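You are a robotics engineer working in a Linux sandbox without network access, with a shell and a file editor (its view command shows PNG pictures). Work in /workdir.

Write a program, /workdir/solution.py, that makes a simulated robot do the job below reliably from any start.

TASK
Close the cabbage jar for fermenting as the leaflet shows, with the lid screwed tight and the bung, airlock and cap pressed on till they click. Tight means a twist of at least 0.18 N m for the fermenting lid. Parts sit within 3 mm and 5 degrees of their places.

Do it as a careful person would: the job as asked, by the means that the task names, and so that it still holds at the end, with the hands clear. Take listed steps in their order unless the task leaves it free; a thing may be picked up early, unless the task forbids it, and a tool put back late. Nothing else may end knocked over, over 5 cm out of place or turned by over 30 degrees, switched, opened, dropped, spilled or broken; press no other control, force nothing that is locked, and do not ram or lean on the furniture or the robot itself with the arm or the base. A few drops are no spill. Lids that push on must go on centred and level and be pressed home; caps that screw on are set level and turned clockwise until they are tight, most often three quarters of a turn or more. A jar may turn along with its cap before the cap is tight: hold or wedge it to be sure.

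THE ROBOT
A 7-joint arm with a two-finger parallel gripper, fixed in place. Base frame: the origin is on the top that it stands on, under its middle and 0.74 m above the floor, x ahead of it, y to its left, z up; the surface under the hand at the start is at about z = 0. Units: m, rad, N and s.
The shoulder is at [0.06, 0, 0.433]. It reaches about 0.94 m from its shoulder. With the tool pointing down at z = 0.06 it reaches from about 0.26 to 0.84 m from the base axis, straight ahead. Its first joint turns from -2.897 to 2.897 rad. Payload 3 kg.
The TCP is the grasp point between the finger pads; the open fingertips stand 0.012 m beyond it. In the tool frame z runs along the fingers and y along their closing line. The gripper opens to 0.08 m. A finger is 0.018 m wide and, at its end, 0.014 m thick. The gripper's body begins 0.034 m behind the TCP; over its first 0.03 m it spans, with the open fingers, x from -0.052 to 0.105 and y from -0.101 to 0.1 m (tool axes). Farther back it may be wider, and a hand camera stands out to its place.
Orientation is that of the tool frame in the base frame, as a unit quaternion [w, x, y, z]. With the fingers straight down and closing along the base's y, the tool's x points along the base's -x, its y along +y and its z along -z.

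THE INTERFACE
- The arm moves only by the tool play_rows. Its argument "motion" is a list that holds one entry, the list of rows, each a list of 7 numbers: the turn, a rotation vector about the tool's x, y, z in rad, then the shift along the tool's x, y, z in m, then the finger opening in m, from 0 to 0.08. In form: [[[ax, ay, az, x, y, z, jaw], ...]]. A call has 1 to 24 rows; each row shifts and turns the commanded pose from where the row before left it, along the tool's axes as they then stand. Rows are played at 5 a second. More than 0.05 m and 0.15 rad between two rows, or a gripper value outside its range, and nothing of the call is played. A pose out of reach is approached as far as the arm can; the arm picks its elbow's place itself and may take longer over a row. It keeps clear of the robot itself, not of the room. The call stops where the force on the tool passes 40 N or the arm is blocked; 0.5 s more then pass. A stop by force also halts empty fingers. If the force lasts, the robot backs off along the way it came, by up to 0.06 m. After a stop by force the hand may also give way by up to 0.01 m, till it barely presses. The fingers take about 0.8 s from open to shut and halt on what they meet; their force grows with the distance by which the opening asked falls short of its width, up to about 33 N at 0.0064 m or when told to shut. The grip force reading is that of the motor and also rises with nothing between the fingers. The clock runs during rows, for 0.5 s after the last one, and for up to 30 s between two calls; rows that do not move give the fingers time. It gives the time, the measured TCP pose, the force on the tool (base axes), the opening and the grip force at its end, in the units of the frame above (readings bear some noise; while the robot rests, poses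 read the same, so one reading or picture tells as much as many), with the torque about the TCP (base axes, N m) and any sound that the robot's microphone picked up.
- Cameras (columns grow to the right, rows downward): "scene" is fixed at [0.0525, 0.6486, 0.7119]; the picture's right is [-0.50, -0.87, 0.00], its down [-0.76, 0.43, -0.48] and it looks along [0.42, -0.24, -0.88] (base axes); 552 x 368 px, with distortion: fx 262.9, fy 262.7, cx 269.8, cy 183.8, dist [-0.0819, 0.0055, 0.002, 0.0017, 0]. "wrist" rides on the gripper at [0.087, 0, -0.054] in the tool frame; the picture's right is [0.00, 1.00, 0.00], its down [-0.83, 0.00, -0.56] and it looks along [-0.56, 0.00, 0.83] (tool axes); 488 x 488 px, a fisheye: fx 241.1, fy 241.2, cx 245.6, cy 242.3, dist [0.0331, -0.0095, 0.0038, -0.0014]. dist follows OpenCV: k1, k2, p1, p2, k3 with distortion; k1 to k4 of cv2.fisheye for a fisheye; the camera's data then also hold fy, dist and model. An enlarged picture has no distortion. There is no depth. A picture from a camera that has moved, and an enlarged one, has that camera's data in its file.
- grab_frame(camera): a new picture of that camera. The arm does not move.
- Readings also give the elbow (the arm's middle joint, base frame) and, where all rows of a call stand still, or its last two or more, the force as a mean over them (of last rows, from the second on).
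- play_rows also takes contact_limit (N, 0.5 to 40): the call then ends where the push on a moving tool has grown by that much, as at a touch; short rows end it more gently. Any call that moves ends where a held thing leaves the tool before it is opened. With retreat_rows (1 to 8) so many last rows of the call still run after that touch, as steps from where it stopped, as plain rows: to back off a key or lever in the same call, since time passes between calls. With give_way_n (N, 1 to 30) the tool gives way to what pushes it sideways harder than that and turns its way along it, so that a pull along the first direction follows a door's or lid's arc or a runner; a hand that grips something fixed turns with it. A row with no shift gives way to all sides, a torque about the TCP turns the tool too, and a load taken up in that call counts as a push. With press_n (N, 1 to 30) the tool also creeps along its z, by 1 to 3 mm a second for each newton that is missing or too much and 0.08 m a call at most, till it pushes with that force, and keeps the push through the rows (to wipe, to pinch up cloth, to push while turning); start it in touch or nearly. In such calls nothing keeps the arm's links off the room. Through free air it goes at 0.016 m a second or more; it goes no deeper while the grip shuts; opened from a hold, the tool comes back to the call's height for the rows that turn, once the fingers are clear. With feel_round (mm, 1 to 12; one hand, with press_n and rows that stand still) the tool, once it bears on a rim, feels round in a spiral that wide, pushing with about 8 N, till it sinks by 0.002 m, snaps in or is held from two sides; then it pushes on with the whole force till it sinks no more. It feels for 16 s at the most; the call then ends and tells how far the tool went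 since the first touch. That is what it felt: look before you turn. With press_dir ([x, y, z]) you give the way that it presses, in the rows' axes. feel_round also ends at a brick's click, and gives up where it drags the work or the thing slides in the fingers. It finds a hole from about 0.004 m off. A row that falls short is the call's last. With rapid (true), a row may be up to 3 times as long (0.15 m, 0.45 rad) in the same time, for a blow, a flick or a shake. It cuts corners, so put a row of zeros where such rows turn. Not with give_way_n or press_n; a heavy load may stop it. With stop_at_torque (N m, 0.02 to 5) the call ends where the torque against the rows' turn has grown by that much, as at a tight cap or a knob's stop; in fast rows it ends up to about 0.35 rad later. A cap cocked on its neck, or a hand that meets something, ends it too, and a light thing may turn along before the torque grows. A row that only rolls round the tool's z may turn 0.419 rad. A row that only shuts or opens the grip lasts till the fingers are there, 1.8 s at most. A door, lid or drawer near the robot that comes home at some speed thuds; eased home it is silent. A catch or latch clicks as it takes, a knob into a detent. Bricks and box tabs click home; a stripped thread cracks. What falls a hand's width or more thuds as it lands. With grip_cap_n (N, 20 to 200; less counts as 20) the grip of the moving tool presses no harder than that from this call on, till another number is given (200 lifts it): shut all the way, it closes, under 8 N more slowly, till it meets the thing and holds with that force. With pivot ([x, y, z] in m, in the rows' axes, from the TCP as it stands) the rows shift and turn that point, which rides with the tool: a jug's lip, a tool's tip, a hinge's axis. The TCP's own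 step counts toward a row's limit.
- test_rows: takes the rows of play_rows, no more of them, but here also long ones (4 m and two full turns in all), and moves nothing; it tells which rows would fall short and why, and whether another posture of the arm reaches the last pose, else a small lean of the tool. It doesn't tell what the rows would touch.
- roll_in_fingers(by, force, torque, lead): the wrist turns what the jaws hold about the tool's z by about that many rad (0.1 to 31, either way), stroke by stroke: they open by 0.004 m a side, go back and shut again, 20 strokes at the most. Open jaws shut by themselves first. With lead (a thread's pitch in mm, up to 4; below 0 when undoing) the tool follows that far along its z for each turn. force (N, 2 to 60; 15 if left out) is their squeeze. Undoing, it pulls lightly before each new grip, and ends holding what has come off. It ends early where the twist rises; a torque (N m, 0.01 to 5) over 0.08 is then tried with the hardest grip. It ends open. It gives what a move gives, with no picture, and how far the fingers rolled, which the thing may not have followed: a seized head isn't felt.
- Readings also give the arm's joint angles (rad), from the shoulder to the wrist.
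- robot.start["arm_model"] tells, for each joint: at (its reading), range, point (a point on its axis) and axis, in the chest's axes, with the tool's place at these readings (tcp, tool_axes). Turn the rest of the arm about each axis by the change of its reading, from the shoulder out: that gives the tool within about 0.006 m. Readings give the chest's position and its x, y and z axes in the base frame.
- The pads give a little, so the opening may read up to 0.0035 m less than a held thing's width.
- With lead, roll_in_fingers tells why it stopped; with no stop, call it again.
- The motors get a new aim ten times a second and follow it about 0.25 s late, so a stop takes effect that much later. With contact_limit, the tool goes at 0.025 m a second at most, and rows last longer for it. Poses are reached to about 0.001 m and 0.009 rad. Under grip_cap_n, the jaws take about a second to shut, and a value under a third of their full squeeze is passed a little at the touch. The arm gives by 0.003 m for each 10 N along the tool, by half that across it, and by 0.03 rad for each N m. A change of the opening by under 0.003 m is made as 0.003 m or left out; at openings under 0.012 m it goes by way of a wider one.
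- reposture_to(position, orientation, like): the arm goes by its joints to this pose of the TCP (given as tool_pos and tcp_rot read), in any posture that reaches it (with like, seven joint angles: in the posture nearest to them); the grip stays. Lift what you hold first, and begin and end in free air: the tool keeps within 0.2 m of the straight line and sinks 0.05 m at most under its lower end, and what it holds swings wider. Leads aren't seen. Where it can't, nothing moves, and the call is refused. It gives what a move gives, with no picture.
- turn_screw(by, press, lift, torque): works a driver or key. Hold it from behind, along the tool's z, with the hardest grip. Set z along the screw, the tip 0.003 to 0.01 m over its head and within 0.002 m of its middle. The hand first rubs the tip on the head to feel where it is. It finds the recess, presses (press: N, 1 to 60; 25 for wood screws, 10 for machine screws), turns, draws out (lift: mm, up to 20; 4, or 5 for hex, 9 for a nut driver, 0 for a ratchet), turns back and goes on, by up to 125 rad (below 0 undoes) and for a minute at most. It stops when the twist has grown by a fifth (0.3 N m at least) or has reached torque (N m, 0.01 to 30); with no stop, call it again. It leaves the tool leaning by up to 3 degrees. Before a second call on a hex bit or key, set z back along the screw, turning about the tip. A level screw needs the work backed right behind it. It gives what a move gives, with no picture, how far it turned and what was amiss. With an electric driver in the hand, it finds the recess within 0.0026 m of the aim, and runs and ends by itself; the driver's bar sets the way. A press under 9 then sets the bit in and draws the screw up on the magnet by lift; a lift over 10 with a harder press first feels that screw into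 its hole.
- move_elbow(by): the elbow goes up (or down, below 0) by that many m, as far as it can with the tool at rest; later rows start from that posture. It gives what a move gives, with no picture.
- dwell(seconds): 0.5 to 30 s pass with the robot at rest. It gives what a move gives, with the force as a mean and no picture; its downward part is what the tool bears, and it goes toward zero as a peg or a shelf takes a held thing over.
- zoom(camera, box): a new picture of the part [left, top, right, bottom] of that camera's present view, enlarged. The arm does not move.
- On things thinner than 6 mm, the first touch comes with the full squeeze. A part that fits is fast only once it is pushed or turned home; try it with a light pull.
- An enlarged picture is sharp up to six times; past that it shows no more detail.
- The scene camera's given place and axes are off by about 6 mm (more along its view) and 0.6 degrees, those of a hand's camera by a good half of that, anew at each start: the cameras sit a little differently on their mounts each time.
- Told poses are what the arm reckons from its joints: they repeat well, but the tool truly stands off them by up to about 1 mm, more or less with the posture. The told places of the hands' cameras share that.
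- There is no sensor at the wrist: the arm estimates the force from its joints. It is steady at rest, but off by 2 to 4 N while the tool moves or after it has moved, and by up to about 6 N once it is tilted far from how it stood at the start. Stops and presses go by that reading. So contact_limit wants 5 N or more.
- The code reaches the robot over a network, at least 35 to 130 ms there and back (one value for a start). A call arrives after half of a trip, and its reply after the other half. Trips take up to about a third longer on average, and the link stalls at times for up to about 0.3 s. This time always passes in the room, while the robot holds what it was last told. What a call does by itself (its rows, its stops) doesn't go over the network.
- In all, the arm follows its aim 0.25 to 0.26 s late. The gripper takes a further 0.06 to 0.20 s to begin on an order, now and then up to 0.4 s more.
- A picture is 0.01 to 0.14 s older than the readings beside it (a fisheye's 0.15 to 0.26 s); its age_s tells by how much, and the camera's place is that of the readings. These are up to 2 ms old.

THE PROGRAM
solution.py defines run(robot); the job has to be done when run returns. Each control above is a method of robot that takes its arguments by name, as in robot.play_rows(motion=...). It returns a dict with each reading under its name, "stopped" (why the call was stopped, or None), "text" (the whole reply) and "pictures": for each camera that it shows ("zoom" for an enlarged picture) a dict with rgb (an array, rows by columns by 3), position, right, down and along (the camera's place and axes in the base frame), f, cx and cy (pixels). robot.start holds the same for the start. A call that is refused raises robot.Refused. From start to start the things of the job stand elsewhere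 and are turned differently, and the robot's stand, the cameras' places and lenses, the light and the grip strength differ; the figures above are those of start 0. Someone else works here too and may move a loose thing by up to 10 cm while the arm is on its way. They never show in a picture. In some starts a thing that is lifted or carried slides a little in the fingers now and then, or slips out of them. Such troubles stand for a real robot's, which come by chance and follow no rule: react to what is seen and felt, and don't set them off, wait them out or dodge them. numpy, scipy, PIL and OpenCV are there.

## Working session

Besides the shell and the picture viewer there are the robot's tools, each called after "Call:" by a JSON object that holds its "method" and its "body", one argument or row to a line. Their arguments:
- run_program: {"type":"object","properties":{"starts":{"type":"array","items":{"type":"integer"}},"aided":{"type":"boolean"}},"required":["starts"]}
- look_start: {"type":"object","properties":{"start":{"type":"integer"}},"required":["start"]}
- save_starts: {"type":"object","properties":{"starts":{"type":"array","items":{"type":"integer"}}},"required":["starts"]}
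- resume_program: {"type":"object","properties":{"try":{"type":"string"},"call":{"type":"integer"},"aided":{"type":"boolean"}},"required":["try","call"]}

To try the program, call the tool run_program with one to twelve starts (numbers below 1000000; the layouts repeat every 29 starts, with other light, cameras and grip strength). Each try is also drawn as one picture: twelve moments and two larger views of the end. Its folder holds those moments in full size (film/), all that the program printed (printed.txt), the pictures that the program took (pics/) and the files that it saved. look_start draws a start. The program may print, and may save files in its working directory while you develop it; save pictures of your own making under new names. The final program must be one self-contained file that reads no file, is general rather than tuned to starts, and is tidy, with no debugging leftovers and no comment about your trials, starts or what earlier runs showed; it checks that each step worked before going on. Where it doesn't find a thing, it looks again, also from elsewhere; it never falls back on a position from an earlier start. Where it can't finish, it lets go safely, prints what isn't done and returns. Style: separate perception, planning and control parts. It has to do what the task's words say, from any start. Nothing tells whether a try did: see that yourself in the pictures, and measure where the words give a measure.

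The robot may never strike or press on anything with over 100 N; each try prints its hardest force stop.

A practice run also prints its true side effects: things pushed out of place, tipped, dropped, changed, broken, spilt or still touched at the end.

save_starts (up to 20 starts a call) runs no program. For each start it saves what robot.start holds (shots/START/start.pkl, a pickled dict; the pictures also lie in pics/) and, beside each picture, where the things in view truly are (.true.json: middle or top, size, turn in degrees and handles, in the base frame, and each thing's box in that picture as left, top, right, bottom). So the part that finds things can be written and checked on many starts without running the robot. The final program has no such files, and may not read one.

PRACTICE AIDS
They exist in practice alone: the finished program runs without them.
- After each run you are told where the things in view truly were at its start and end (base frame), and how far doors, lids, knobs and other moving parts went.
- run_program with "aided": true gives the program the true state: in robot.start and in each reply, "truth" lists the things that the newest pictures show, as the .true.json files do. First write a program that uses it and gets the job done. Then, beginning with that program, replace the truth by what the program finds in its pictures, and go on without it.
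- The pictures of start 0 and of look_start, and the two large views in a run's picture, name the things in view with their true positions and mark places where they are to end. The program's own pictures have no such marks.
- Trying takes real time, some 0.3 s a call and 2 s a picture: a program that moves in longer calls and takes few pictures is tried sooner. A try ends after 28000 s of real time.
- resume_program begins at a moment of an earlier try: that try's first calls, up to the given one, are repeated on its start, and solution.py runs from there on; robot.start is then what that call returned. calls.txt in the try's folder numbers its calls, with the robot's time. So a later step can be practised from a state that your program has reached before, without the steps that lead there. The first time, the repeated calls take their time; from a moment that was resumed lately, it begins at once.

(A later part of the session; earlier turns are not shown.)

```bash
cd /workdir && cat src/20_see.py
```

```text
# ======================================================================================
# Perception
# ======================================================================================

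class Camera:
    """What this start has taught about a camera: its mounting error and its colour cast."""

    def __init__(self):
        self.error = np.zeros(6)
        self.wood_seen = []

    @property
    def wood(self):
        return np.median(self.wood_seen, 0) if self.wood_seen else np.array([0.24, -0.45, 4.95])


class View:
    """A picture with its geometry. hand lists the robot's own solids in front of it."""

    def __init__(self, picture, camera, hand=()):
        self.camera, self.hand = camera, list(hand)
        axes = np.transpose([picture["right"], picture["down"], picture["along"]])
        self.told = Pose(picture["position"], Rotation.from_matrix(axes).as_matrix())
        self.focal = np.array([picture["f"], picture.get("fy", picture["f"])], float)
        self.centre = np.array([picture["cx"], picture["cy"]], float)
        self.fisheye = picture.get("model") == "fisheye"
        self.dist = np.array(picture.get("dist", np.zeros(5)), float)
        self.rgb = np.ascontiguousarray(picture["rgb"], np.uint8)
        self.size = np.array(self.rgb.shape[1::-1])
        red, green, blue = np.moveaxis(np.log(cv2.GaussianBlur(
            self.rgb.astype(np.float32), (0, 0), 0.6) + 6), 2, 0)
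        self.tint = np.stack([red - green, blue - green, green], -1)
        self.cache = {}

    def learn_wood(self):
        woody = ((self.tint > (0.12, -0.9, 4.0)) & (self.tint < (0.5, -0.22, 6.0))).all(-1)
        if woody.mean() > 0.05:
            self.camera.wood_seen.append(np.median(self.tint[woody], 0))

    def pose(self, error=None):
        error = self.camera.error if error is None else error
        return self.told @ Pose(error[:3], turn(error[3:]))

    @property
    def eye(self):
        return self.pose().p

    @property
    def tool(self):
        """The pose of the tool that carries the camera; steadier than the arm's own reading."""
        return self.told @ CAMERA.inverse()

    def unscreened(self):
        """This view, for looking at the hand itself."""
        view = copy.copy(self)
        view.hand = []
        return view

    def pixel_size(self, point):
        """The length at a point that one pixel spans."""
        return norm(point - self.eye) / self.focal[0]

    def project(self, points, error=None):
        """Pixel coordinates; far outside the picture for points that the lens cannot see."""
        local = self.pose(error).local(points)
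        across = np.maximum(norm(local[..., :2]), 1e-9)
        angle = np.arctan2(across, local[..., 2])
        if self.fisheye:
            bent = angle * np.polyval([*self.dist[::-1], 1], angle ** 2)
            plane = local[..., :2] * (bent / across)[..., None]
        else:
            plane = local[..., :2] / np.maximum(local[..., 2:], 1e-6)
            if self.dist.any():
                k1, k2, p1, p2, k3 = self.dist
                r2 = (plane ** 2).sum(-1, keepdims=True)
                plane = (plane * (1 + r2 * (k1 + r2 * (k2 + r2 * k3)) + 2 * (plane @ (p2, p1))[..., None])
                         + r2 * (p2, p1))
        return np.where((angle < 1.06)[..., None], plane * self.focal + self.centre, -1e4)

    def at_height(self, pixels, z):
        """The points at height z that the pixels look at (NaN above the horizon)."""
        plane = ((np.reshape(pixels, (-1, 2)) - self.centre) / self.focal)[:, None]
        undistort = cv2.fisheye.undistortPoints if self.fisheye else cv2.undistortPoints
        plane = undistort(plane, np.eye(3), self.dist)[:, 0]
        pose = self.pose()
        rays = np.c_[plane, np.ones(len(plane))] @ pose.R.T
        length = np.where(rays[:, 2] < -0.05, (z - pose.p[2]) / np.minimum(rays[:, 2], -0.05), np.nan)
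        return pose.p + rays * length[:, None]

    def contains(self, pixels, border=2):
        return ((pixels >= border) & (pixels <= self.size - 1 - border)).all(-1)

    def shows(self, points, screens=()):
        """Whether the points are in the picture, and behind neither the hand nor a screen."""
        shown, eye = self.contains(self.project(points)), self.eye
        for solid in [*self.hand, *screens]:
            shown &= ~solid.hides(points, eye)
        return shown

    def _cached(self, key, make):
        if key not in self.cache:
            self.cache[key] = make()
        return self.cache[key]

    def likeness(self, colour, blur=0):
        """How well each pixel matches a colour range, 0 to 1."""
        def make():
            if blur:
                return cv2.GaussianBlur(self.likeness(colour), (0, 0), blur)
            low, high = np.transpose(colour) + self.camera.wood
            depth = np.minimum(self.tint - low, high - self.tint) / (0.06, 0.08, 0.25)
            return np.clip(depth + 0.5, 0, 1).min(-1).astype(np.float32)
        return self._cached((colour, blur), make)

    @property
    def lab(self):
        return self._cached("lab", lambda: cv2.GaussianBlur(
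            cv2.cvtColor(self.rgb, cv2.COLOR_RGB2LAB) * np.float32([0.6, 1, 1]), (0, 0), 0.8))

    def edge_field(self, blur):
        """Saturated structure tensor (xx, xy, yy), spread out so that near misses score."""
        def make():
            if blur:
                return cv2.GaussianBlur(self.edge_field(0), (0, 0), blur) * np.float32(np.sqrt(blur))
            gx, gy = (cv2.Sobel(self.lab, -1, *order, scale=1 / 8) for order in ((1, 0), (0, 1)))
            tensor = np.stack([(a * b).sum(-1) for a, b in ((gx, gx), (gx, gy), (gy, gy))], -1)
            return tensor / (tensor[..., :1] + tensor[..., 2:] + 16)
        return self._cached(("edges", blur), make)

    def find_edges(self, pixels, normals, reach):
        """Offset along each normal to the best edge within reach, and that edge's contrast."""
        ticks = np.arange(-reach - 1.5, reach + 1.51, 0.5)
        line = pixels[:, None] + ticks[None, :, None] * normals[:, None]
        side = (normals[:, ::-1] * (1, -1))[:, None]
        profile = sum(sample(self.lab, line + k * side) for k in (-1.5, 0, 1.5)) / 3
        step = norm(profile[:, 4:] - profile[:, :-4])
        before, here, after, ticks = step[:, :-2], step[:, 1:-1], step[:, 2:], ticks[3:-3]
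        merit = (np.minimum(here, 20) * ((here >= before) & (here > after))
                 * np.exp(-0.5 * (ticks / (0.7 * reach)) ** 2))
        pick = np.arange(len(pixels)), merit.argmax(1)
        a, b, c = before[pick], here[pick], after[pick]
        offset = ticks[pick[1]] + 0.25 * (a - c) / np.minimum(a - 2 * b + c, -1e-6)
        found = merit[pick] > 0
        return np.where(found, offset, 0), np.where(found, b, 0)


def sample(image, pixels):
    """Bilinear lookup for any array of pixel coordinates; zero outside the picture."""
    points = np.reshape(pixels, (-1, 2)).astype(np.float32)
    padded = np.resize(points, (len(points) // 1024 + 1, 1024, 2))
    values = cv2.remap(image, padded, None, cv2.INTER_LINEAR).reshape(-1, *image.shape[2:])
    return values[:len(points)].reshape(*np.shape(pixels)[:-1], *image.shape[2:])


class Outline:
    """The points of a shape's edges that a view shows, in the shape's own frame."""

    def __init__(self, view, shape, pose, screens=()):
        eye = pose.local(view.eye)
        lines = shape.lines + [line for solid in shape.solids for line in self._flanks(solid, eye)]
        points, tangents = (np.concatenate(column) for column in zip(*lines))
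        sight = unit(eye - points)
        across = unit(np.cross(tangents, sight))
        way = np.linspace(0, 2, 81)[None, 1:, None] ** 2 * shape.size / 2 * sight[:, None]
        open_to_eye = distance(shape.solids, points[:, None] + way).min(1) > -3e-4
        through, margin = np.concatenate([way, -way], 1), np.clip(1.5 * view.pixel_size(pose.p), 0.001, 0.0015)
        covered = [distance(shape.solids, (points + side * margin * across)[:, None] + through).min(1) < 0
                   for side in (1, -1)]
        across[covered[0]] *= -1
        border = covered[0] != covered[1]
        keep = open_to_eye & view.shows(pose @ points, screens)
        self.share = keep.sum() / max(open_to_eye.sum(), 1)
        self.view, self.colour, self.points, self.border = view, shape.colour, points[keep], border[keep]
        self.pixels = view.project(pose @ self.points)
        along = unit(view.project(pose @ (points + 1e-4 * tangents)[keep]) - self.pixels)
        outward = view.project(pose @ (points + 1e-4 * across)[keep]) - self.pixels
        self.normals = along[:, ::-1] * (1, -1)
        self.normals *= np.where((self.normals * outward).sum(1) < 0, -1, 1)[:, None]

    @staticmethod
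    def _flanks(solid, eye):
        if not isinstance(solid, Tube) or solid.half[2] < 0.0035 or norm(eye[:2]) < 1.05 * solid.radius:
            return []
        heights = np.linspace(-0.8, 0.8, int(solid.half[2] / 0.001))[:, None] * solid.half[2] * Z
        spread = np.arccos(solid.radius / norm(eye[:2]))
        return [(solid.pose @ (solid.radius * heading(bearing(eye) + side * spread) + heights),
                 np.tile(Z, (len(heights), 1))) for side in (1, -1)]

    def edge_score(self, pixels, blur):
        nx, ny = self.normals.T
        weights = np.stack([nx * nx, 2 * nx * ny, ny * ny], -1)
        return (sample(self.view.edge_field(blur), pixels) * weights).sum(-1).mean(-1)

    def colour_score(self, pixels, blur, depth):
        """The shape's colour just inside its border, less that just outside."""
        if self.colour is None or not self.border.any():
            return np.zeros(pixels.shape[:-2])
        likeness, pixels = self.view.likeness(self.colour, blur), pixels[..., self.border, :]
        step = depth * self.normals[self.border]
        return (sample(likeness, pixels - step) - sample(likeness, pixels + step)).mean(-1)


@dataclass
class Fit:
    pose: Pose
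    pixel: float           # size of a pixel at the shape
    edges: float = 0.0     # share of the outline that lies on an edge in the picture
    colour: float = 0.0    # contrast of the shape's colour across its border
    share: float = 0.0     # share of the outline that nothing hides

    @property
    def score(self):
        return (self.edges + self.colour) / 2


class Matcher:
    """Fits a shape to one or more views, starting from a guess.

    spread gives the guess's uncertainty as three shifts and three turns, in the given axes and
    about the given pivot; a zero holds that freedom fixed.
    """

    def __init__(self, views, shape, guess, spread, axes=None, pivot=None, screens=()):
        self.views, self.shape, self.screens = views, shape, screens
        self.frame = Pose(guess.p if pivot is None else pivot, axes)
        self.guess = self.frame.inverse() @ guess
        self.spread = np.array(spread, float)
        self.pixel = views[0].pixel_size(guess.p)
        self.state, self.merit = np.zeros(6), 0.0

    @property
    def pose(self):
        change = self.state * self.spread
        return self.frame @ Pose(change[:3], turn(change[3:])) @ self.guess

    def _outlines(self):
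        outlines = (Outline(view, self.shape, self.pose, self.screens) for view in self.views)
        return [outline for outline in outlines if len(outline.points) > 10]

    def _pixels(self, outline, states):
        change = states * self.spread
        points = (self.guess @ outline.points) @ turn(change[:, 3:]).transpose(0, 2, 1)
        return outline.view.project(self.frame @ (points + change[:, None, :3]))

    def _likeness(self, outline, states, blur):
        pixels = self._pixels(outline, states)
        return outline.edge_score(pixels, blur) + outline.colour_score(pixels, blur, 1.5 * blur)

    def _misses(self, outline, reach):
        """For each outline point: how it moves with the state, its nearest edge, and the contrast."""
        pixels = self._pixels(outline, self.state + np.r_[np.zeros((1, 6)), 0.01 * np.eye(6)])
        slopes = ((pixels[1:] - pixels[0]) * outline.normals).sum(-1).T / 0.01
        return slopes, *outline.view.find_edges(pixels[0], outline.normals, np.ceil(reach))

    def search(self):
        """Random search from coarse to fine, on colour and edges."""
        stride = self.spread * np.repeat((1, self.shape.size / 2), 3) / self.pixel
        random, reach, outlines = np.random.default_rng(0), stride.max(), self._outlines()
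        count = min(60 * 2 ** np.count_nonzero(stride > 0.2 * reach), 700)
        while reach > 0.7 and outlines:
            blur = 2 ** int(np.clip(np.log2(reach / 2), 0, 3))
            states = random.normal(size=(count, 6)) * np.minimum(1, reach / np.maximum(stride, 1e-9))
            states = self.state + states * (stride > 0) * (np.arange(count) > 0)[:, None]
            score = np.mean([self._likeness(outline, states, blur) for outline in outlines], 0)
            score -= 0.006 * (states ** 2).sum(1)
            self.state, self.merit = states[score.argmax()], score.max()
            reach /= 2.2
        return self

    def refine(self):
        """Robust least squares on the distances to the nearest edges."""
        slack = max(0.6, 1.5e-4 / self.pixel)
        for reach in (5 * slack, 3 * slack):
            outlines = self._outlines()
            for _ in range(3 if outlines else 0):
                misses = [self._misses(outline, reach) for outline in outlines]
                slopes, offset, contrast = map(np.concatenate, zip(*misses))
                step = np.zeros(6)
                for _ in range(3):
                    weight = np.clip(contrast / 8, 0, 1) / (1 + ((offset - slopes @ step) / slack) ** 2)
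                    weighted = slopes.T * weight * 40 / len(weight) / slack ** 2
                    step = np.linalg.solve(weighted @ slopes + np.eye(6), weighted @ offset - self.state)
                self.state = self.state + step
        return self

    def result(self):
        slack, ratings = max(1.0, 4e-4 / self.pixel), []
        for outline in self._outlines():
            offset, contrast = outline.view.find_edges(outline.pixels, outline.normals, np.ceil(2 * slack))
            ratings.append(((np.clip(contrast / 3 - 0.7, 0, 1) * (abs(offset) <= slack)).mean(),
                            outline.colour_score(outline.pixels, 0, max(1.5, 0.001 / self.pixel)), outline.share))
        return Fit(self.pose, self.pixel, *(np.mean(ratings, 0) if ratings else ()))


def match(*args, **options):
    return Matcher(*args, **options).search().refine().result()


def on_table(shift, turn_spread=0.0):
    """The spread of something that can only slide and turn on the table."""
    return (shift, shift, 0, 0, 0, turn_spread)


def blobs(view, colour, z, area, wood_around=0.3):
    """Patches of a colour that have about the given area, if they lie at height z, and wood
    around them. Gives each one's place and the heading of its longest extent."""
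    mask = cv2.morphologyEx((view.likeness(colour) > 0.5).astype(np.uint8), cv2.MORPH_CLOSE, np.ones((3, 3)))
    count, labels, stats, centres = cv2.connectedComponentsWithStats(mask)
    found = []
    for label, place in zip(range(1, count), view.at_height(centres, z)[1:]):
        if not norm(flat(place)) < 1.15:
            continue
        pixel = view.pixel_size(place)
        if stats[label, 4] < 8 or not 0.15 < stats[label, 4] * pixel ** 2 / area < 4:
            continue
        if not view.shows(place):
            continue
        rows, columns = np.nonzero(labels == label)
        pixels = np.c_[columns, rows].astype(np.float32)
        hull = cv2.convexHull(pixels)[:, 0]
        around = hull + unit(hull - centres[label]) * max(3, 0.008 / pixel)
        around = np.linspace(around, np.roll(around, 1, 0), 4).reshape(-1, 2)
        if sample(view.likeness(WOOD), around).mean() < wood_around:
            continue
        points = view.at_height(pixels[::len(pixels) // 300 + 1], z)
        if np.isfinite(points).all():
            direction = np.linalg.eigh(np.cov(points.T))[1][:, -1]
            found.append((view.at_height((hull.min(0) + hull.max(0)) / 2, z)[0], bearing(direction)))
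    return found
```

```bash
cd /workdir && cat src/10_things.py; cat ck.py; cat build.sh; ls runs/127_start316/ ; ls runs/127_start316/pics | head -80 | tr '\n' ' '
```

```text
class Box:
    def __init__(self, low, high, pose=None):
        low, high = np.array(low, float), np.array(high, float)
        self.half = (high - low) / 2
        self.pose = (pose or Pose()) @ Pose((high + low) / 2)

    def moved(self, pose):
        return Box(-self.half, self.half, pose @ self.pose)

    def distance(self, points):
        excess = abs(self.pose.local(points)) - self.half
        return norm(np.maximum(excess, 0)) + np.minimum(excess.max(-1), 0)

    def hides(self, points, eye):
        """Whether the way from each point to the eye passes through this solid's box."""
        start = self.pose.local(points)
        way = self.pose.local(eye) - start + 1e-12
        a, b = (-self.half - start) / way, (self.half - start) / way
        return np.maximum(np.minimum(a, b).max(-1), 0) < np.minimum(np.maximum(a, b).min(-1), 1)

    def skin(self, spacing):
        """Points all over the surface."""
        ticks = [np.linspace(-h, h, int(np.ceil(2 * h / spacing)) + 1) for h in self.half]
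        points = np.stack(np.meshgrid(*ticks), -1).reshape(-1, 3)
        return self.pose @ points[(abs(points) >= self.half - 1e-9).any(1)]


class Tube(Box):
    """A cylinder along z, solid or with a bore."""

    def __init__(self, bottom, top, radius, bore=0.0, pose=None):
        super().__init__((-radius, -radius, bottom), (radius, radius, top), pose)
        self.radius, self.bore = radius, bore

    def moved(self, pose):
        return Tube(-self.half[2], self.half[2], self.radius, self.bore, pose @ self.pose)

    def distance(self, points):
        local = self.pose.local(points)
        r = norm(local[..., :2])
        across = np.maximum(r - self.radius, self.bore - r if self.bore else -np.inf)
        along = abs(local[..., 2]) - self.half[2]
        return (np.hypot(np.maximum(across, 0), np.maximum(along, 0))
                + np.minimum(np.maximum(across, along), 0))

    def skin(self, spacing):
        count = max(6, int(np.ceil(2 * np.pi * self.radius / spacing)))
        ring = np.concatenate([radius * heading(np.arange(count) * 2 * np.pi / count)
                               for radius in {self.radius, self.bore} - {0}])
        heights = np.linspace(-1, 1, int(np.ceil(2 * self.half[2] / spacing)) + 1) * self.half[2]
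        return self.pose @ np.concatenate([ring + z * Z for z in heights])


def distance(solids, points):
    nearest = np.full(np.shape(points)[:-1], np.inf)
    for solid in solids:
        nearest = np.minimum(nearest, solid.distance(points))
    return nearest


def circle(radius, z, centre=(0, 0)):
    """Points and tangents of a level circle, given in mm."""
    angles = np.linspace(0, 2 * np.pi, int(np.clip(2.5 * radius, 24, 72)), endpoint=False)
    return mm(*centre, z) + mm(radius) * heading(angles), heading(angles + np.pi / 2)


def segment(start, end, count):
    """Points and tangents along a straight edge, given in mm; its very ends are left out."""
    start, end = mm(start, end)
    points = start + np.linspace(0.08, 0.92, count)[:, None] * (end - start)
    return points, np.tile(unit(end - start), (count, 1))


def polygon(*corners, count):
    return [segment(a, b, count) for a, b in zip(corners, corners[1:] + corners[:1])]


def rectangle(half_x, half_y, z, x=0.0, count=16):
    return polygon(*[(x + i * half_x, j * half_y, z)
                     for i, j in ((1, 1), (-1, 1), (-1, -1), (1, -1))], count=count)


@dataclass(eq=False)
class Shape:
    """A rigid thing: its solids, the lines that show on it, and its colour.

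    The colour is a range for log(R/G), log(B/G) and log(G), each less the table top's value.
    """
    solids: list
    lines: list
    colour: tuple = None

    def at(self, pose):
        return [solid.moved(pose) for solid in self.solids]

    @property
    def size(self):
        return max(norm(points).max() for points, _ in self.lines)

    def squashed(self, line, along, across):
        """This round shape, scaled along a line at right angles to its axis, and across that line."""
        stretch = np.diag((across, across, 1)) + (along - across) * np.outer(line, line)
        return Shape([Tube(-s.half[2], s.half[2], along * s.radius, along * s.bore, s.pose) for s in self.solids],
                     [(points @ stretch, tangents) for points, tangents in self.lines], self.colour)


def turned_shape(sections, rims, colour):
    """A round thing from sections (bottom, top, radius, bore) and rims (radius, z), in mm."""
    return Shape([Tube(*mm(*section)) for section in sections],
                 [circle(*rim) for rim in rims], colour)


WOOD = ((-0.10, 0.10), (-0.20, 0.16), (-1.0, 0.7))
KRAUT = ((-0.42, -0.15), (-0.15, 0.22), (-0.4, 0.8))
SHADOW = ((-0.3, 0.5), (-0.4, 0.6), (-4.0, -0.85))

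HOLDER = Shape(
    [Box(mm(-70, -70, 0), mm(70, 70, 30))],
    rectangle(70.2, 70.2, 30.3)
    + [circle(5.4, 31.5, centre) for centre in itertools.product((-59.4, 59.4), repeat=2)],
    ((-0.12, 0.35), (0.05, 0.5), (-2.2, -0.45)))
GLASS = Shape([Box(mm(-47, -47, 10), mm(47, 47, 118)), Tube(*mm(118, 148, 43, 36.5))], [])
NECK = turned_shape([(140, 148, 39.6, 36.7)], [(39.6, 148), (36.7, 148)], None)
BLOCK = Shape(
    [Box(mm(-65, -30, 0), mm(65, 30, 22))],
    rectangle(65, 30, 22) + rectangle(7.5, 7.5, 22, -35, 5) + rectangle(5, 5, 22, 35, 5))
LEAFLET = Shape(
    [Box(mm(-210, 0, 0), mm(210, 2, 282), Pose(R=turn(Z * side)) @ Pose(mm(0, -96.5, 0), turn(-X * 0.349)))
     for side in (0, np.pi)],
    polygon((-210, -96.5, 0), (210, -96.5, 0), (210, 0, 265), (-210, 0, 265), count=24),
    ((-0.30, -0.10), (0.18, 0.48), (-0.9, 0.7)))
WALL = Shape([Box((0, -2, 0), (0.5, 2, 2))], [])
BOWL = turned_shape([(0, 40, 90), (40, 85, 115), (85, 126, 133)], [(129, 125)],
                    ((-0.30, -0.14), (0.24, 0.50), (-1.4, 1.0)))
CABBAGE = turned_shape([(0, 137, 80)], [(74, 68)], ((-0.47, -0.30), (-0.18, 0.16), (-0.4, 0.8)))


@dataclass(eq=False)
class Part:
    """A part of the kit. Its frame sits in the middle of its foot, z along its axis."""
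    name: str
    shape: Shape
    seat: float            # height of its foot in the closed jar
    mouth: float           # height of its foot where it first meets what it goes on
    grip: float            # how far above its foot the TCP takes it
    floor: float           # the fingertips stay higher above its foot than this
    width: float           # what the fingers close on
    squeeze: float         # opening asked for while it is held
    offset: float = 0.0    # from its axis to the place where it is gripped
    play: float = 0.003    # before it is made fast, it may stand this high above its seat
    slack: float = 0.002   # and this far off its axis
    drop: float = 0.0      # it is let go this far above its seat
    ease: float = 0.012    # and the fingers then open by this much
    skirt: float = 0.0     # thickness of the wall by which it is taken when it lies open side up
    fall: float = 0.012    # it may fall this far when it is let go on the table
    base: "Part" = None    # the part that it is centred on, if that is not the jar itself
    slant: float = 0.0     # the hand's best tilt while it puts the part on
    twist: tuple = (0.0,)  # how far clockwise the hand should be free to turn it there, best first
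    rests: tuple = ((0.0, 0.2),)  # leans at which it rests on the table, best first, each with
    #                               how far from that lean it may be let go

    @property
    def radius(self):
        return max(solid.radius for solid in self.shape.solids)

    @property
    def height(self):
        return max(solid.pose.p[2] + solid.half[2] for solid in self.shape.solids)

    def middle(self, pose):
        return pose @ (Z * self.height / 2)

    def shows_skirt(self, pose):
        return self.skirt > 0 and pose.lean > 2.2

    def thinness(self, z):
        """By what share it is thinner at this height than what the fingers should close on."""
        section = min(self.shape.solids, key=lambda solid: abs(z - solid.pose.p[2]) - solid.half[2])
        return max(0.0, 1 - 2 * section.radius / self.width)

    def foot_height(self, lean):
        """How high its foot is when it touches the table at this lean."""
        return np.max([solid.radius * np.sin(lean) - (solid.pose.p[2] + end * solid.half[2]) * np.cos(lean)
                       for solid in self.shape.solids for end in (-1, 1)], 0)

    def resting(self, spot, lean, yaw=0.0):
        """Its pose with its middle over a spot on a level top, leaning towards yaw."""
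        axes = turn(Z * yaw) @ turn(Y * lean)
        return Pose(spot - flat(axes[:, 2]) * self.height / 2 + Z * self.foot_height(lean), axes)

    def spot(self, pose):
        """The spot that it rests over."""
        return flat(self.middle(pose)) + Z * (pose.p[2] - self.foot_height(pose.lean))


ON_SIDE, ON_HEAD = np.pi / 2, np.pi

DISC = Part("follower disc", turned_shape(
    [(0, 4, 34), (4, 47, 6), (47, 49, 4)], [(34, 0), (34, 4), (4, 49)],
    ((-0.29, -0.13), (0.24, 0.48), (-0.3, 0.9))),
    *mm(95, 148, 41, 28, 12, 0), ease=0.009, rests=((0.0, 1.0), (2.149, 0.3)))
WEIGHT = Part("weight", turned_shape(
    [(0, 20, 32, 7), (20, 40, 14, 7)], [(32, 0), (32, 20), (14, 40), (7, 40)],
    ((-0.72, -0.28), (0.46, 0.80), (-1.3, 0.3))),
    *mm(99, 148, 42, 29, 28, 0), slack=0.0017, drop=0.001, ease=0.004,
    rests=((0.0, 0.5), (ON_SIDE, 0.2), (2.304, 0.2), (ON_HEAD, 0.2)))
SEAL = Part("rim seal", turned_shape(
    [(0, 11, 43, 34)], [(43, 0), (43, 11), (34, 0), (34, 11), (36.3, 0), (41.2, 0)],
    ((0.25, 1.4), (-0.35, 0.35), (-1.8, 0.3))),
    *mm(140, 148, 16, 3, 9, 0, 38.5), rests=((0.0, 0.8), (ON_SIDE, 0.1), (ON_HEAD, 0.2)))
LID = Part("lid", turned_shape(
    [(0, 20.5, 47.5, 43.6), (20.5, 24.1, 47.5, 7.9), (24.1, 40.8, 21.8, 7.9), (40.8, 42, 21, 9.3)],
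    [(47.5, 0), (45.5, 0), (7.9, 20.5), (47.5, 24.1), (7.9, 40.8)],
    ((-1.0, -0.42), (-0.05, 0.40), (-1.5, 0.3))),
    *mm(130, 151, 40.5, 27, 44, 0), play=0.0105, twist=tuple(np.radians((300, 210, 150, 90, 60))),
    skirt=0.004, fall=0.04, rests=((0.0, 1.13), (ON_HEAD, 0.2), (ON_SIDE, 0.1)))
BUNG = Part("bung", turned_shape(
    [(0, 0.6, 6.4), (0.6, 9.5, 7.4), (9.5, 20, 12.5, 4.7), (20, 21.2, 12.5, 6)],
    [(7, 0.6), (12.5, 9.5), (12.5, 21.2), (4.7, 20)],
    ((-0.45, 0.02), (0.08, 0.75), (-4.0, -0.7))),
    *mm(162.6, 172, 25, 12, 25, 21.5), base=LID, twist=(-1.8, -0.9),
    rests=((0.0, 0.3), (1.065, 0.25), (ON_SIDE, 0.3), (ON_HEAD, 0.2)))
AIRLOCK = Part("airlock", turned_shape(
    [(0, 17, 4.25), (17, 20, 8), (20, 23, 11), (23, 26, 14), (26, 79, 17)],
    [(3.3, 0), (8, 17), (17, 26), (17.1, 51), (17.1, 52.1), (17, 79), (14.8, 79)],
    ((-0.48, -0.22), (0.30, 0.62), (-0.35, 0.9))),
    *mm(167, 184, 59, 30, 34, 28), base=BUNG, slant=-0.8, rests=((ON_SIDE, 0.2), (ON_HEAD, 0.2)))
BELL = Part("bell", turned_shape(
    [(0, 30.7, 11.5)], [(10.3, 0), (11.5, 0), (11.5, 28.4), (11.1, 30.7)],
    ((-0.08, 0.4), (-3.5, -0.25), (-1.5, 0.8))),
    *mm(202, 246, 34, 20, 23, 17), slack=0.0035, drop=0.024, base=AIRLOCK,
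    rests=((0.0, 0.35), (ON_SIDE, 0.5), (ON_HEAD, 0.2)))
CAP = Part("cap", turned_shape(
    [(0, 14.7, 20)], [(18.5, 0), (20, 0), (20, 11.5), (19.6, 14.7)],
    ((-1.3, -0.38), (0.74, 1.5), (-1.5, 0.4))),
    *mm(235, 246, 15, 2, 40, 33), base=AIRLOCK, rests=((0.0, 0.8), (ON_SIDE, 0.2), (ON_HEAD, 0.2)))
PARTS = (DISC, WEIGHT, SEAL, LID, BUNG, AIRLOCK, BELL, CAP)
SNAP_FITS = (BUNG, AIRLOCK, CAP)
THREAD_PITCH = 0.0045

PEDESTAL = [Box(mm(-95, -90, 100), mm(130, 90, 240)), Tube(*mm(100, 480, 75), pose=Pose(mm(60, 0, 0)))]
STAND = PEDESTAL + [Box(mm(-195, -125, 75), mm(143, 220, 100)), Tube(*mm(100, 900, 30), pose=Pose(mm(-150, 170, 0)))]
WRIST = 0.21  # behind the TCP
CAMERA = Pose(mm(86.6, 0, -53.9), turn(-Y * 0.5972) @ turn(Z * np.pi / 2))
OPEN_PADS = Shape(
    [Box(mm(-8.2, y, -5.9), mm(9.3, y + 9.2, 9)) for y in (40, -49.2)],
    [segment(np.multiply(a, (1, side, 1)), np.multiply(b, (1, side, 1)), 8) for side in (1, -1)
     for a, b in (((9.3, 42, 9), (9.3, 47.5, 9)), ((9.3, 49.2, 8), (9.3, 49.2, -5)),
                  ((9.3, 42, -5.9), (9.3, 47.5, -5.9)), ((-8.2, 41.5, -5.9), (-8.2, 47.5, -5.9)),
                  ((7, 48, -5.9), (-8, 48, -5.9)))],
    ((-0.5, 0.3), (-0.4, 0.7), (-4.0, -0.6)))
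HAND_SCREEN = [Box(mm(-32, -101, -100), mm(32, 101, -34))]  # what blocks the hand camera's view, with a margin
HAND_BODY = [Box(mm(-21, -101, -100), mm(21, 101, -34)),
             Box(mm(-27, -70, -100), mm(27, 70, -46)),
             Box(mm(-32, -36, -100), mm(32, 36, -70)),
             Box(mm(-52, -22, -100), mm(-20, 22, -45)),
             Box(mm(30, -12, -112), mm(80, 12, -66)),
             Box(mm(68, -22, -92), mm(116, 22, -40)),
             Box(mm(-24, -92, -142), mm(24, 92, -100)),
             Tube(*mm(-160, -100, 46))]


def fingers(opening):
    """The two fingers, in the tool frame; they widen towards the hand."""
    steps = ((-9, 12, 0, 14, 9), (-18, -9, 2, 22, 10), (-34, -18, 6, 33, 11))
    return [Box(mm(-half, inner, bottom), mm(half, outer, top),
                Pose(side * Y * opening / 2, turn(Z * np.pi * (side < 0))))
            for side in (1, -1) for bottom, top, inner, outer, half in steps]
from dv import *
import pickle,lib
from lib import _fmt
_KEEP = {k: v for k, v in vars(lib).items() if isinstance(v, (Part, Shape))}
_KEEP.update({'STAND%d' % i: s for i, s in enumerate(STAND)})
def load(run,s,name):
    class U(pickle.Unpickler):
        def persistent_load(s, k): return None if k == 'robot' else getattr(lib,k[6:]) if k.startswith('class:') else _KEEP[k]
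    job=U(open(rundir(run,s)+'/ckpt_%s.pkl'%name,'rb')).load(); job.planner.jar_routes={}
    return job
#!/bin/bash
cd /workdir
if [ "$1" = final ]; then python strip.py > solution.py; else cat src/*.py dev.py devnote.py $1 devrun.py > solution.py; fi
python -c "import solution"
calls.txt
film
film.png
pics
printed.txt
solution.py
000_scene.json 000_scene.png 000_wrist.json 000_wrist.png 003_wrist.json 003_wrist.png 007_wrist.json 007_wrist.png 012_wrist.json 012_wrist.png 015_wrist.json 015_wrist.png 019_wrist.json 019_wrist.png 023_zoom.json 023_zoom.png 027_zoom.json 027_zoom.png 030_zoom.json 030_zoom.png 035_wrist.json 035_wrist.png 040_zoom.json 040_zoom.png 054_zoom.json 054_zoom.png 076_zoom.json 076_zoom.png 080_zoom.json 080_zoom.png 085_wrist.json 085_wrist.png 090_zoom.json 090_zoom.png 1003_zoom.json 1003_zoom.png 1024_wrist.json 1024_wrist.png 1028_wrist.json 1028_wrist.png 1032_zoom.json 1032_zoom.png 103_zoom.json 103_zoom.png 1044_zoom.json 1044_zoom.png 1054_zoom.json 1054_zoom.png 1065_zoom.json 1065_zoom.png 1075_zoom.json 1075_zoom.png 1085_zoom.json 1085_zoom.png 1095_zoom.json 1095_zoom.png 1105_zoom.json 1105_zoom.png 1115_zoom.json 1115_zoom.png 1125_zoom.json 1125_zoom.png 1136_zoom.json 1136_zoom.png 1156_wrist.json 1156_wrist.png 1160_wrist.json 1160_wrist.png 1164_zoom.json 1164_zoom.png 1177_zoom.json 1177_zoom.png 1187_zoom.json 1187_zoom.png 1198_zoom.json 1198_zoom.png 1208_zoom.json 1208_zoom.png 1218_zoom.json 1218_zoom.png 
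```

```bash
cd /workdir && cat src/40_arm.py; cat dv.py; cat devnote.py devrun.py | head -120
```

```text
# ======================================================================================
# Control
# ======================================================================================

class Arm:
    """The robot's motion calls, in terms of poses. Every move starts from the measured pose."""

    GIVE = 0.0003  # of the arm along the tool, for each newton
    ROWS = 24      # in one call

    def __init__(self, robot):
        self.robot, self.reading = robot, robot.start
        self.jaw = 0.08          # the opening that the rows ask for
        self.clicked = False     # a snap was heard, and no pop after it
        self.slipped = False     # since the last grip, the robot has told of a thing leaving the fingers
        self.at_rest = True
        self.lag = np.zeros(3)   # how far the last short move ended from its goal
        self.trim = Pose()       # from the reading to the pose that the latest picture gave

    @property
    def _told(self):
        quaternion = np.roll(self.reading["tcp_rot"], -1)
        return Pose(self.reading["tool_pos"], Rotation.from_quat(quaternion).as_matrix())

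    @property
    def pose(self):
        return self._told @ self.trim

    def align(self, pose):
        """Takes a better value for the present pose."""
        self.trim = self._told.inverse() @ pose

    @property
    def joints(self):
        return np.array(self.reading["joint angles"])

    @property
    def opening(self):
        return self.reading["opening"]

    @property
    def pull(self):
        """The downward force on the tool."""
        return -self.reading["wrist_force"][2]

    def call(self, name, **arguments):
        try:
            return getattr(self.robot, name)(**arguments)
        except self.robot.Refused as refusal:
            note("refused", name, str(refusal))
            raise NoWay(f"the robot refused {name} ({refusal})") from None

    def _read(self, reply, watch_load=True):
        self.reading, self.at_rest, self.lag = reply, False, np.zeros(3)
        for sound in re.findall("snap|click|pop", str(reply.get("heard"))):
            self.clicked = sound != "pop"
        if watch_load and "left the tool" in (reply["stopped"] or ""):
            self.slipped = True
            raise Slip("it slipped out of the fingers")
        return reply["stopped"]

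    def _row(self, start, end):
        return [*turn_vector(start.R.T @ end.R).tolist(), *start.local(end.p).tolist(), float(self.jaw)]

    def _rows_through(self, poses):
        return [self._row(*pair) for pair in zip([self.pose] + poses, poses)]

    def _rows(self, goal, step):
        start = self.pose + -self.lag / 2
        shift, angle = start.gap(goal)
        shares = np.linspace(0, 1, 2 + int(max(shift / step, angle / 0.14)))
        poses = [start.towards(goal, share) for share in shares]
        return [self._row(*pair) for pair in zip(poses, poses[1:])]

    def _still(self, count):
        return [self._row(Pose(), Pose())] * count

    def _play(self, rows, **options):
        """Plays rows; returns why they were stopped, if they were."""
        for first in range(0, len(rows), self.ROWS):
            stopped = self._read(self.call("play_rows", motion=[rows[first:first + self.ROWS]], **options))
            if stopped:
                return stopped
        return None

    def rest(self):
        if not self.at_rest:
            self._read(self.call("dwell", seconds=0.5))
            self.at_rest = True

    def can_follow(self, poses):
        return "every row is in reach" in self.call("test_rows", motion=[self._rows_through(poses)])["text"]

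    def jump(self, pose, posture):
        """Goes by the joints, through free air. Returns False if the robot finds no way."""
        quaternion = np.roll(Rotation.from_matrix(pose.R).as_quat(), 1)
        try:
            stopped = self._read(self.call(
                "reposture_to", position=pose.p.tolist(), orientation=quaternion.tolist(), like=posture.tolist()))
        except NoWay:
            return False
        if stopped:
            raise Trouble(f"the arm stopped on its way ({stopped})")
        return True

    def move(self, goal, step=0.03, within=0.01):
        short = self.pose.gap(goal)[0] < 0.005
        stopped = self._play(self._rows(goal, step))
        if stopped or self.pose.gap(goal)[0] > within:
            raise Trouble(f"the hand did not get where it was sent ({stopped or 'out of reach'})")
        self.lag = (self.pose.p - goal.p) * short

    def settle(self, goal):
        """Moves, and corrects what a press or the friction of the joints leaves over."""
        for _ in range(6):
            self.move(goal)
            if self.pose.gap(goal)[0] < 0.0005:
                return

    def feel(self, goal, limit, step=0.01):
        """Moves slowly until the goal or a touch. Returns whether it was stopped."""
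        for _ in range(4):
            rows = self._rows(goal, step)
            if self._play(rows[:self.ROWS], contact_limit=limit):
                return True
            if len(rows) <= self.ROWS:
                break
        return False

    def grip(self, opening):
        """Opens or shuts the fingers. A soft thing that gives in the grip is not a slip."""
        self.jaw, self.slipped = opening, False
        for _ in range(2):
            if not self._read(self.call("play_rows", motion=[self._still(1)]), watch_load=False):
                return

    def grip_gently(self, squeeze, width):
        """Shuts the fingers on a thing of that width in small steps, so that they do not knock against it."""
        for opening in max(squeeze, width - 0.007) + 0.0031 * np.arange(4, 0, -1):
            if 0.012 < opening < self.jaw - 0.003:
                self.grip(opening)
        self.grip(squeeze)

    def press(self, force, aside):
        """Pushes straight down with a force, and shifts the arm's aim aside as it does so."""
        rows = [self._row(self.pose, self.pose + aside / 4)] * 4 + self._still(4)
        self._play(rows, press_n=force, press_dir=(-self.pose.R[2]).tolist())

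    def ease_off(self, aside):
        """Lets a press fade, and takes back the depth by which the arm's aim still lies under the tool."""
        self.press(4, aside)
        self._play([self._row(self.pose, self.pose + Z * max(0.0, -self.pull) * self.GIVE)])

    def twist(self, poses, torque):
        """Goes through poses until the torque grows by so much. Returns why it was stopped; empty if it was not."""
        return self._play(self._rows_through(poses), stop_at_torque=torque) or ""

    def sweep(self, poses):
        if self._play(self._rows_through(poses)):
            raise Trouble("the hand touched something as it turned")


class Eyes:
    """Takes pictures and wraps them as views."""

    def __init__(self, arm):
        self.arm = arm
        self.cameras = {"wrist": Camera(), "scene": Camera()}
        self.first = {name: self._wide_view(name, arm.reading["pictures"][name]) for name in self.cameras}

    def _view(self, name, picture):
        body = HAND_SCREEN if name == "wrist" else HAND_BODY
        hand = [solid.moved(self.arm.pose) for solid in body + fingers(self.arm.opening)]
        view = View(picture, self.cameras[name], hand)
        if name == "wrist":
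            self.arm.align(view.tool)
        return view

    def _wide_view(self, name, picture):
        view = self._view(name, picture)
        view.learn_wood()
        return view

    def wide(self):
        """The whole view from the hand."""
        self.arm.rest()
        return self._wide_view("wrist", self.arm.call("grab_frame", camera="wrist")["pictures"]["wrist"])

    def close(self, point, radius):
        """An enlarged view from the hand of everything within radius of a point."""
        self.arm.rest()
        lens = copy.copy(self.first["wrist"])
        lens.told = self.arm.pose @ CAMERA
        half = np.clip(radius / lens.pixel_size(point), lens.size[0] / 12, lens.size[0] / 3)
        middle = np.clip(lens.project(point), half, lens.size - half)
        box = np.r_[middle - half, middle + half].round().astype(int).tolist()
        return self._view("wrist", self.arm.call("zoom", camera="wrist", box=box)["pictures"]["zoom"])
import importlib,subprocess,sys,glob,numpy as np,cv2,time
from data import *
from tools import montage
import os,tempfile; _d=tempfile.mkdtemp(dir='/workdir/tmp',prefix='lib'); import atexit,shutil; atexit.register(shutil.rmtree,_d)
open(_d+'/lib.py','w').write(''.join(open(f).read() for f in sorted(glob.glob('/workdir/src/*.py')))+open('/workdir/devnote.py').read())
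sys.path.insert(0,_d)
import lib as S
from lib import *
NAME={DISC:'follower disc',WEIGHT:'stoneware weight',SEAL:'rim seal',LID:'fermenting lid',BUNG:'rubber bung',AIRLOCK:'airlock',BELL:'airlock bell',CAP:'airlock cap'}
def toolpose(r): return Pose(r['tool_pos'],Rotation.from_quat(np.roll(r['tcp_rot'],-1)).as_matrix())
def views(log):
    cams={'wrist':Camera(),'scene':Camera()}; out=[]; last=None
    for n,(name,k,r,tag) in enumerate(log):
        if not isinstance(r,dict): continue
        if 'tool_pos' in r: last=r
        for cam,p in (r.get('pictures') or {}).items():
            c=k.get('camera','wrist' if cam=='zoom' else cam); t=toolpose(last)
            hand=[s.moved(t) for s in (HAND_SCREEN if c=='wrist' else HAND_BODY)+fingers(last['opening'])]
            v=View(p,cams[c],hand); v.tag=tag; v.n=n; v.cam=c; v.zoom=cam=='zoom'; v.reading=t; v.opening=last['opening']; v.truth={t['name']:t for t in r.get('truth') or []}
            if not v.zoom: v.learn_wood()
            out.append(v)
    return out
def overlay(v,items,scale=1,crop=None,text=''):
    im=v.rgb.copy(); o=np.zeros(2)
    if crop is not None:
        c=v.project(crop[0]); h=crop[1]/v.pixel_size(crop[0]); scale=crop[2]/(2*h); o=c-h
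        im=cv2.warpAffine(im,np.array([[scale,0,-o[0]*scale],[0,scale,-o[1]*scale]]),(crop[2],crop[2]),flags=cv2.INTER_CUBIC)
    elif scale!=1: im=cv2.warpAffine(im,np.array([[scale,0,0],[0,scale,0.]]),tuple((v.size*scale).astype(int).tolist()),flags=cv2.INTER_CUBIC)
    for it in items:
        ol=Outline(v,*it)
        for p,b in zip(ol.pixels,ol.border): cv2.circle(im,tuple(np.round((p-o)*scale).astype(int).tolist()),1,(255,0,255) if b else (0,255,255),-1)
    if text: cv2.putText(im,text,(3,14),0,0.45,(255,255,255),3); cv2.putText(im,text,(3,14),0,0.45,(0,0,0),1)
    return im
def calibrated(run,s):
    log=readlog(rundir(run,s)); V=views(log); import re as _re
    txt=open(rundir(run,s)+'/dev.txt').read(); m=_re.search(r'holder \((\S+) (\S+) (\S+) .*\[(.*)\]',txt)
    V[1].camera.error=np.array(m.group(4).split(),float)
    return log,V,mm(*map(float,m.groups()[:3]))


def _fmt(x):
    if isinstance(x, Fit): return '<e%.2f c%.2f s%.2f>' % (x.edges, x.colour, x.share)
    if isinstance(x, Pose): return '(%s | %s)' % (' '.join('%.1f' % v for v in x.p * 1000), ' '.join('%.1f' % v for v in np.degrees(x.axis)))
    if isinstance(x, Route): return '[cost %.2f goal %s yaw %.0f tilt %.0f tw %.1f %s q %s]' % (x.cost, np.round(x.goal.p * 1000), np.degrees(bearing(x.goal.R[:, 0])), np.degrees(slant_of(x.goal)), x.twist, 'direct' if x.direct else 'REGRIP', np.round(x.path[-1], 1))
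    if isinstance(x, (float, np.floating)): return '%.4g' % x
    if isinstance(x, np.ndarray): return '[%s]' % ' '.join('%g' % v for v in np.round(x.ravel(), 4 if abs(x).max() < 0.05 else 2))
    return str(x)
def note(*a):
    R = globals().get('_R')
    if R: R.tag = ' '.join(map(_fmt, a[:2]))
    print('  .', R.n if R else '', *map(_fmt, a))

import io as _io
_KEEP = {k: v for k, v in list(globals().items()) if isinstance(v, (Part, Shape))}
_KEEP.update({'STAND%d' % i: s for i, s in enumerate(STAND)})
def _dump(job, path):
    ids = {id(v): k for k, v in _KEEP.items()}; ids[id(job.arm.robot)] = 'robot'
    class P(_pickle.Pickler):
        def persistent_id(s, o):
            if isinstance(o, type) and o.__module__ == __name__: return 'class:' + o.__name__
            return ids.get(id(o))
    for v in job.eyes.first.values(): v.cache = {}
    with open(path, 'wb') as f: P(f).dump(job)
    r = job.arm.reading; _pickle.dump((r['time'], r['tool_pos'], r['joint angles']), open(path + '.meta', 'wb'))
def _load(path, robot):
    class U(_pickle.Unpickler):
        def persistent_load(s, k): return robot if k == 'robot' else globals()[k[6:]] if k.startswith('class:') else _KEEP[k]
    job = U(open(path, 'rb')).load(); job.arm.at_rest = False
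    return job
if 'Job' in globals():
    _complete = Job.complete
    def _c(job, part):
        _dump(job, 'ckpt_%s.pkl' % part.name.split()[-1]); return _complete(job, part)
    Job.complete = _c
_run = run
def run(robot):
    import traceback, time
    robot = Logged(robot)
    globals()['_R'] = robot
    t0 = time.process_time()
    try: _run(robot)
    except Exception:
        print(traceback.format_exc()); _b.print('CRASH', traceback.format_exc()[-600:])
    import resource; note('cpu', time.process_time() - t0, 'MB', resource.getrusage(resource.RUSAGE_SELF).ru_maxrss // 1024)
    _b.print(*[l.strip()[:110] for l in open('dev.txt') if not l.startswith('  .')][-6:], sep='\n')
```

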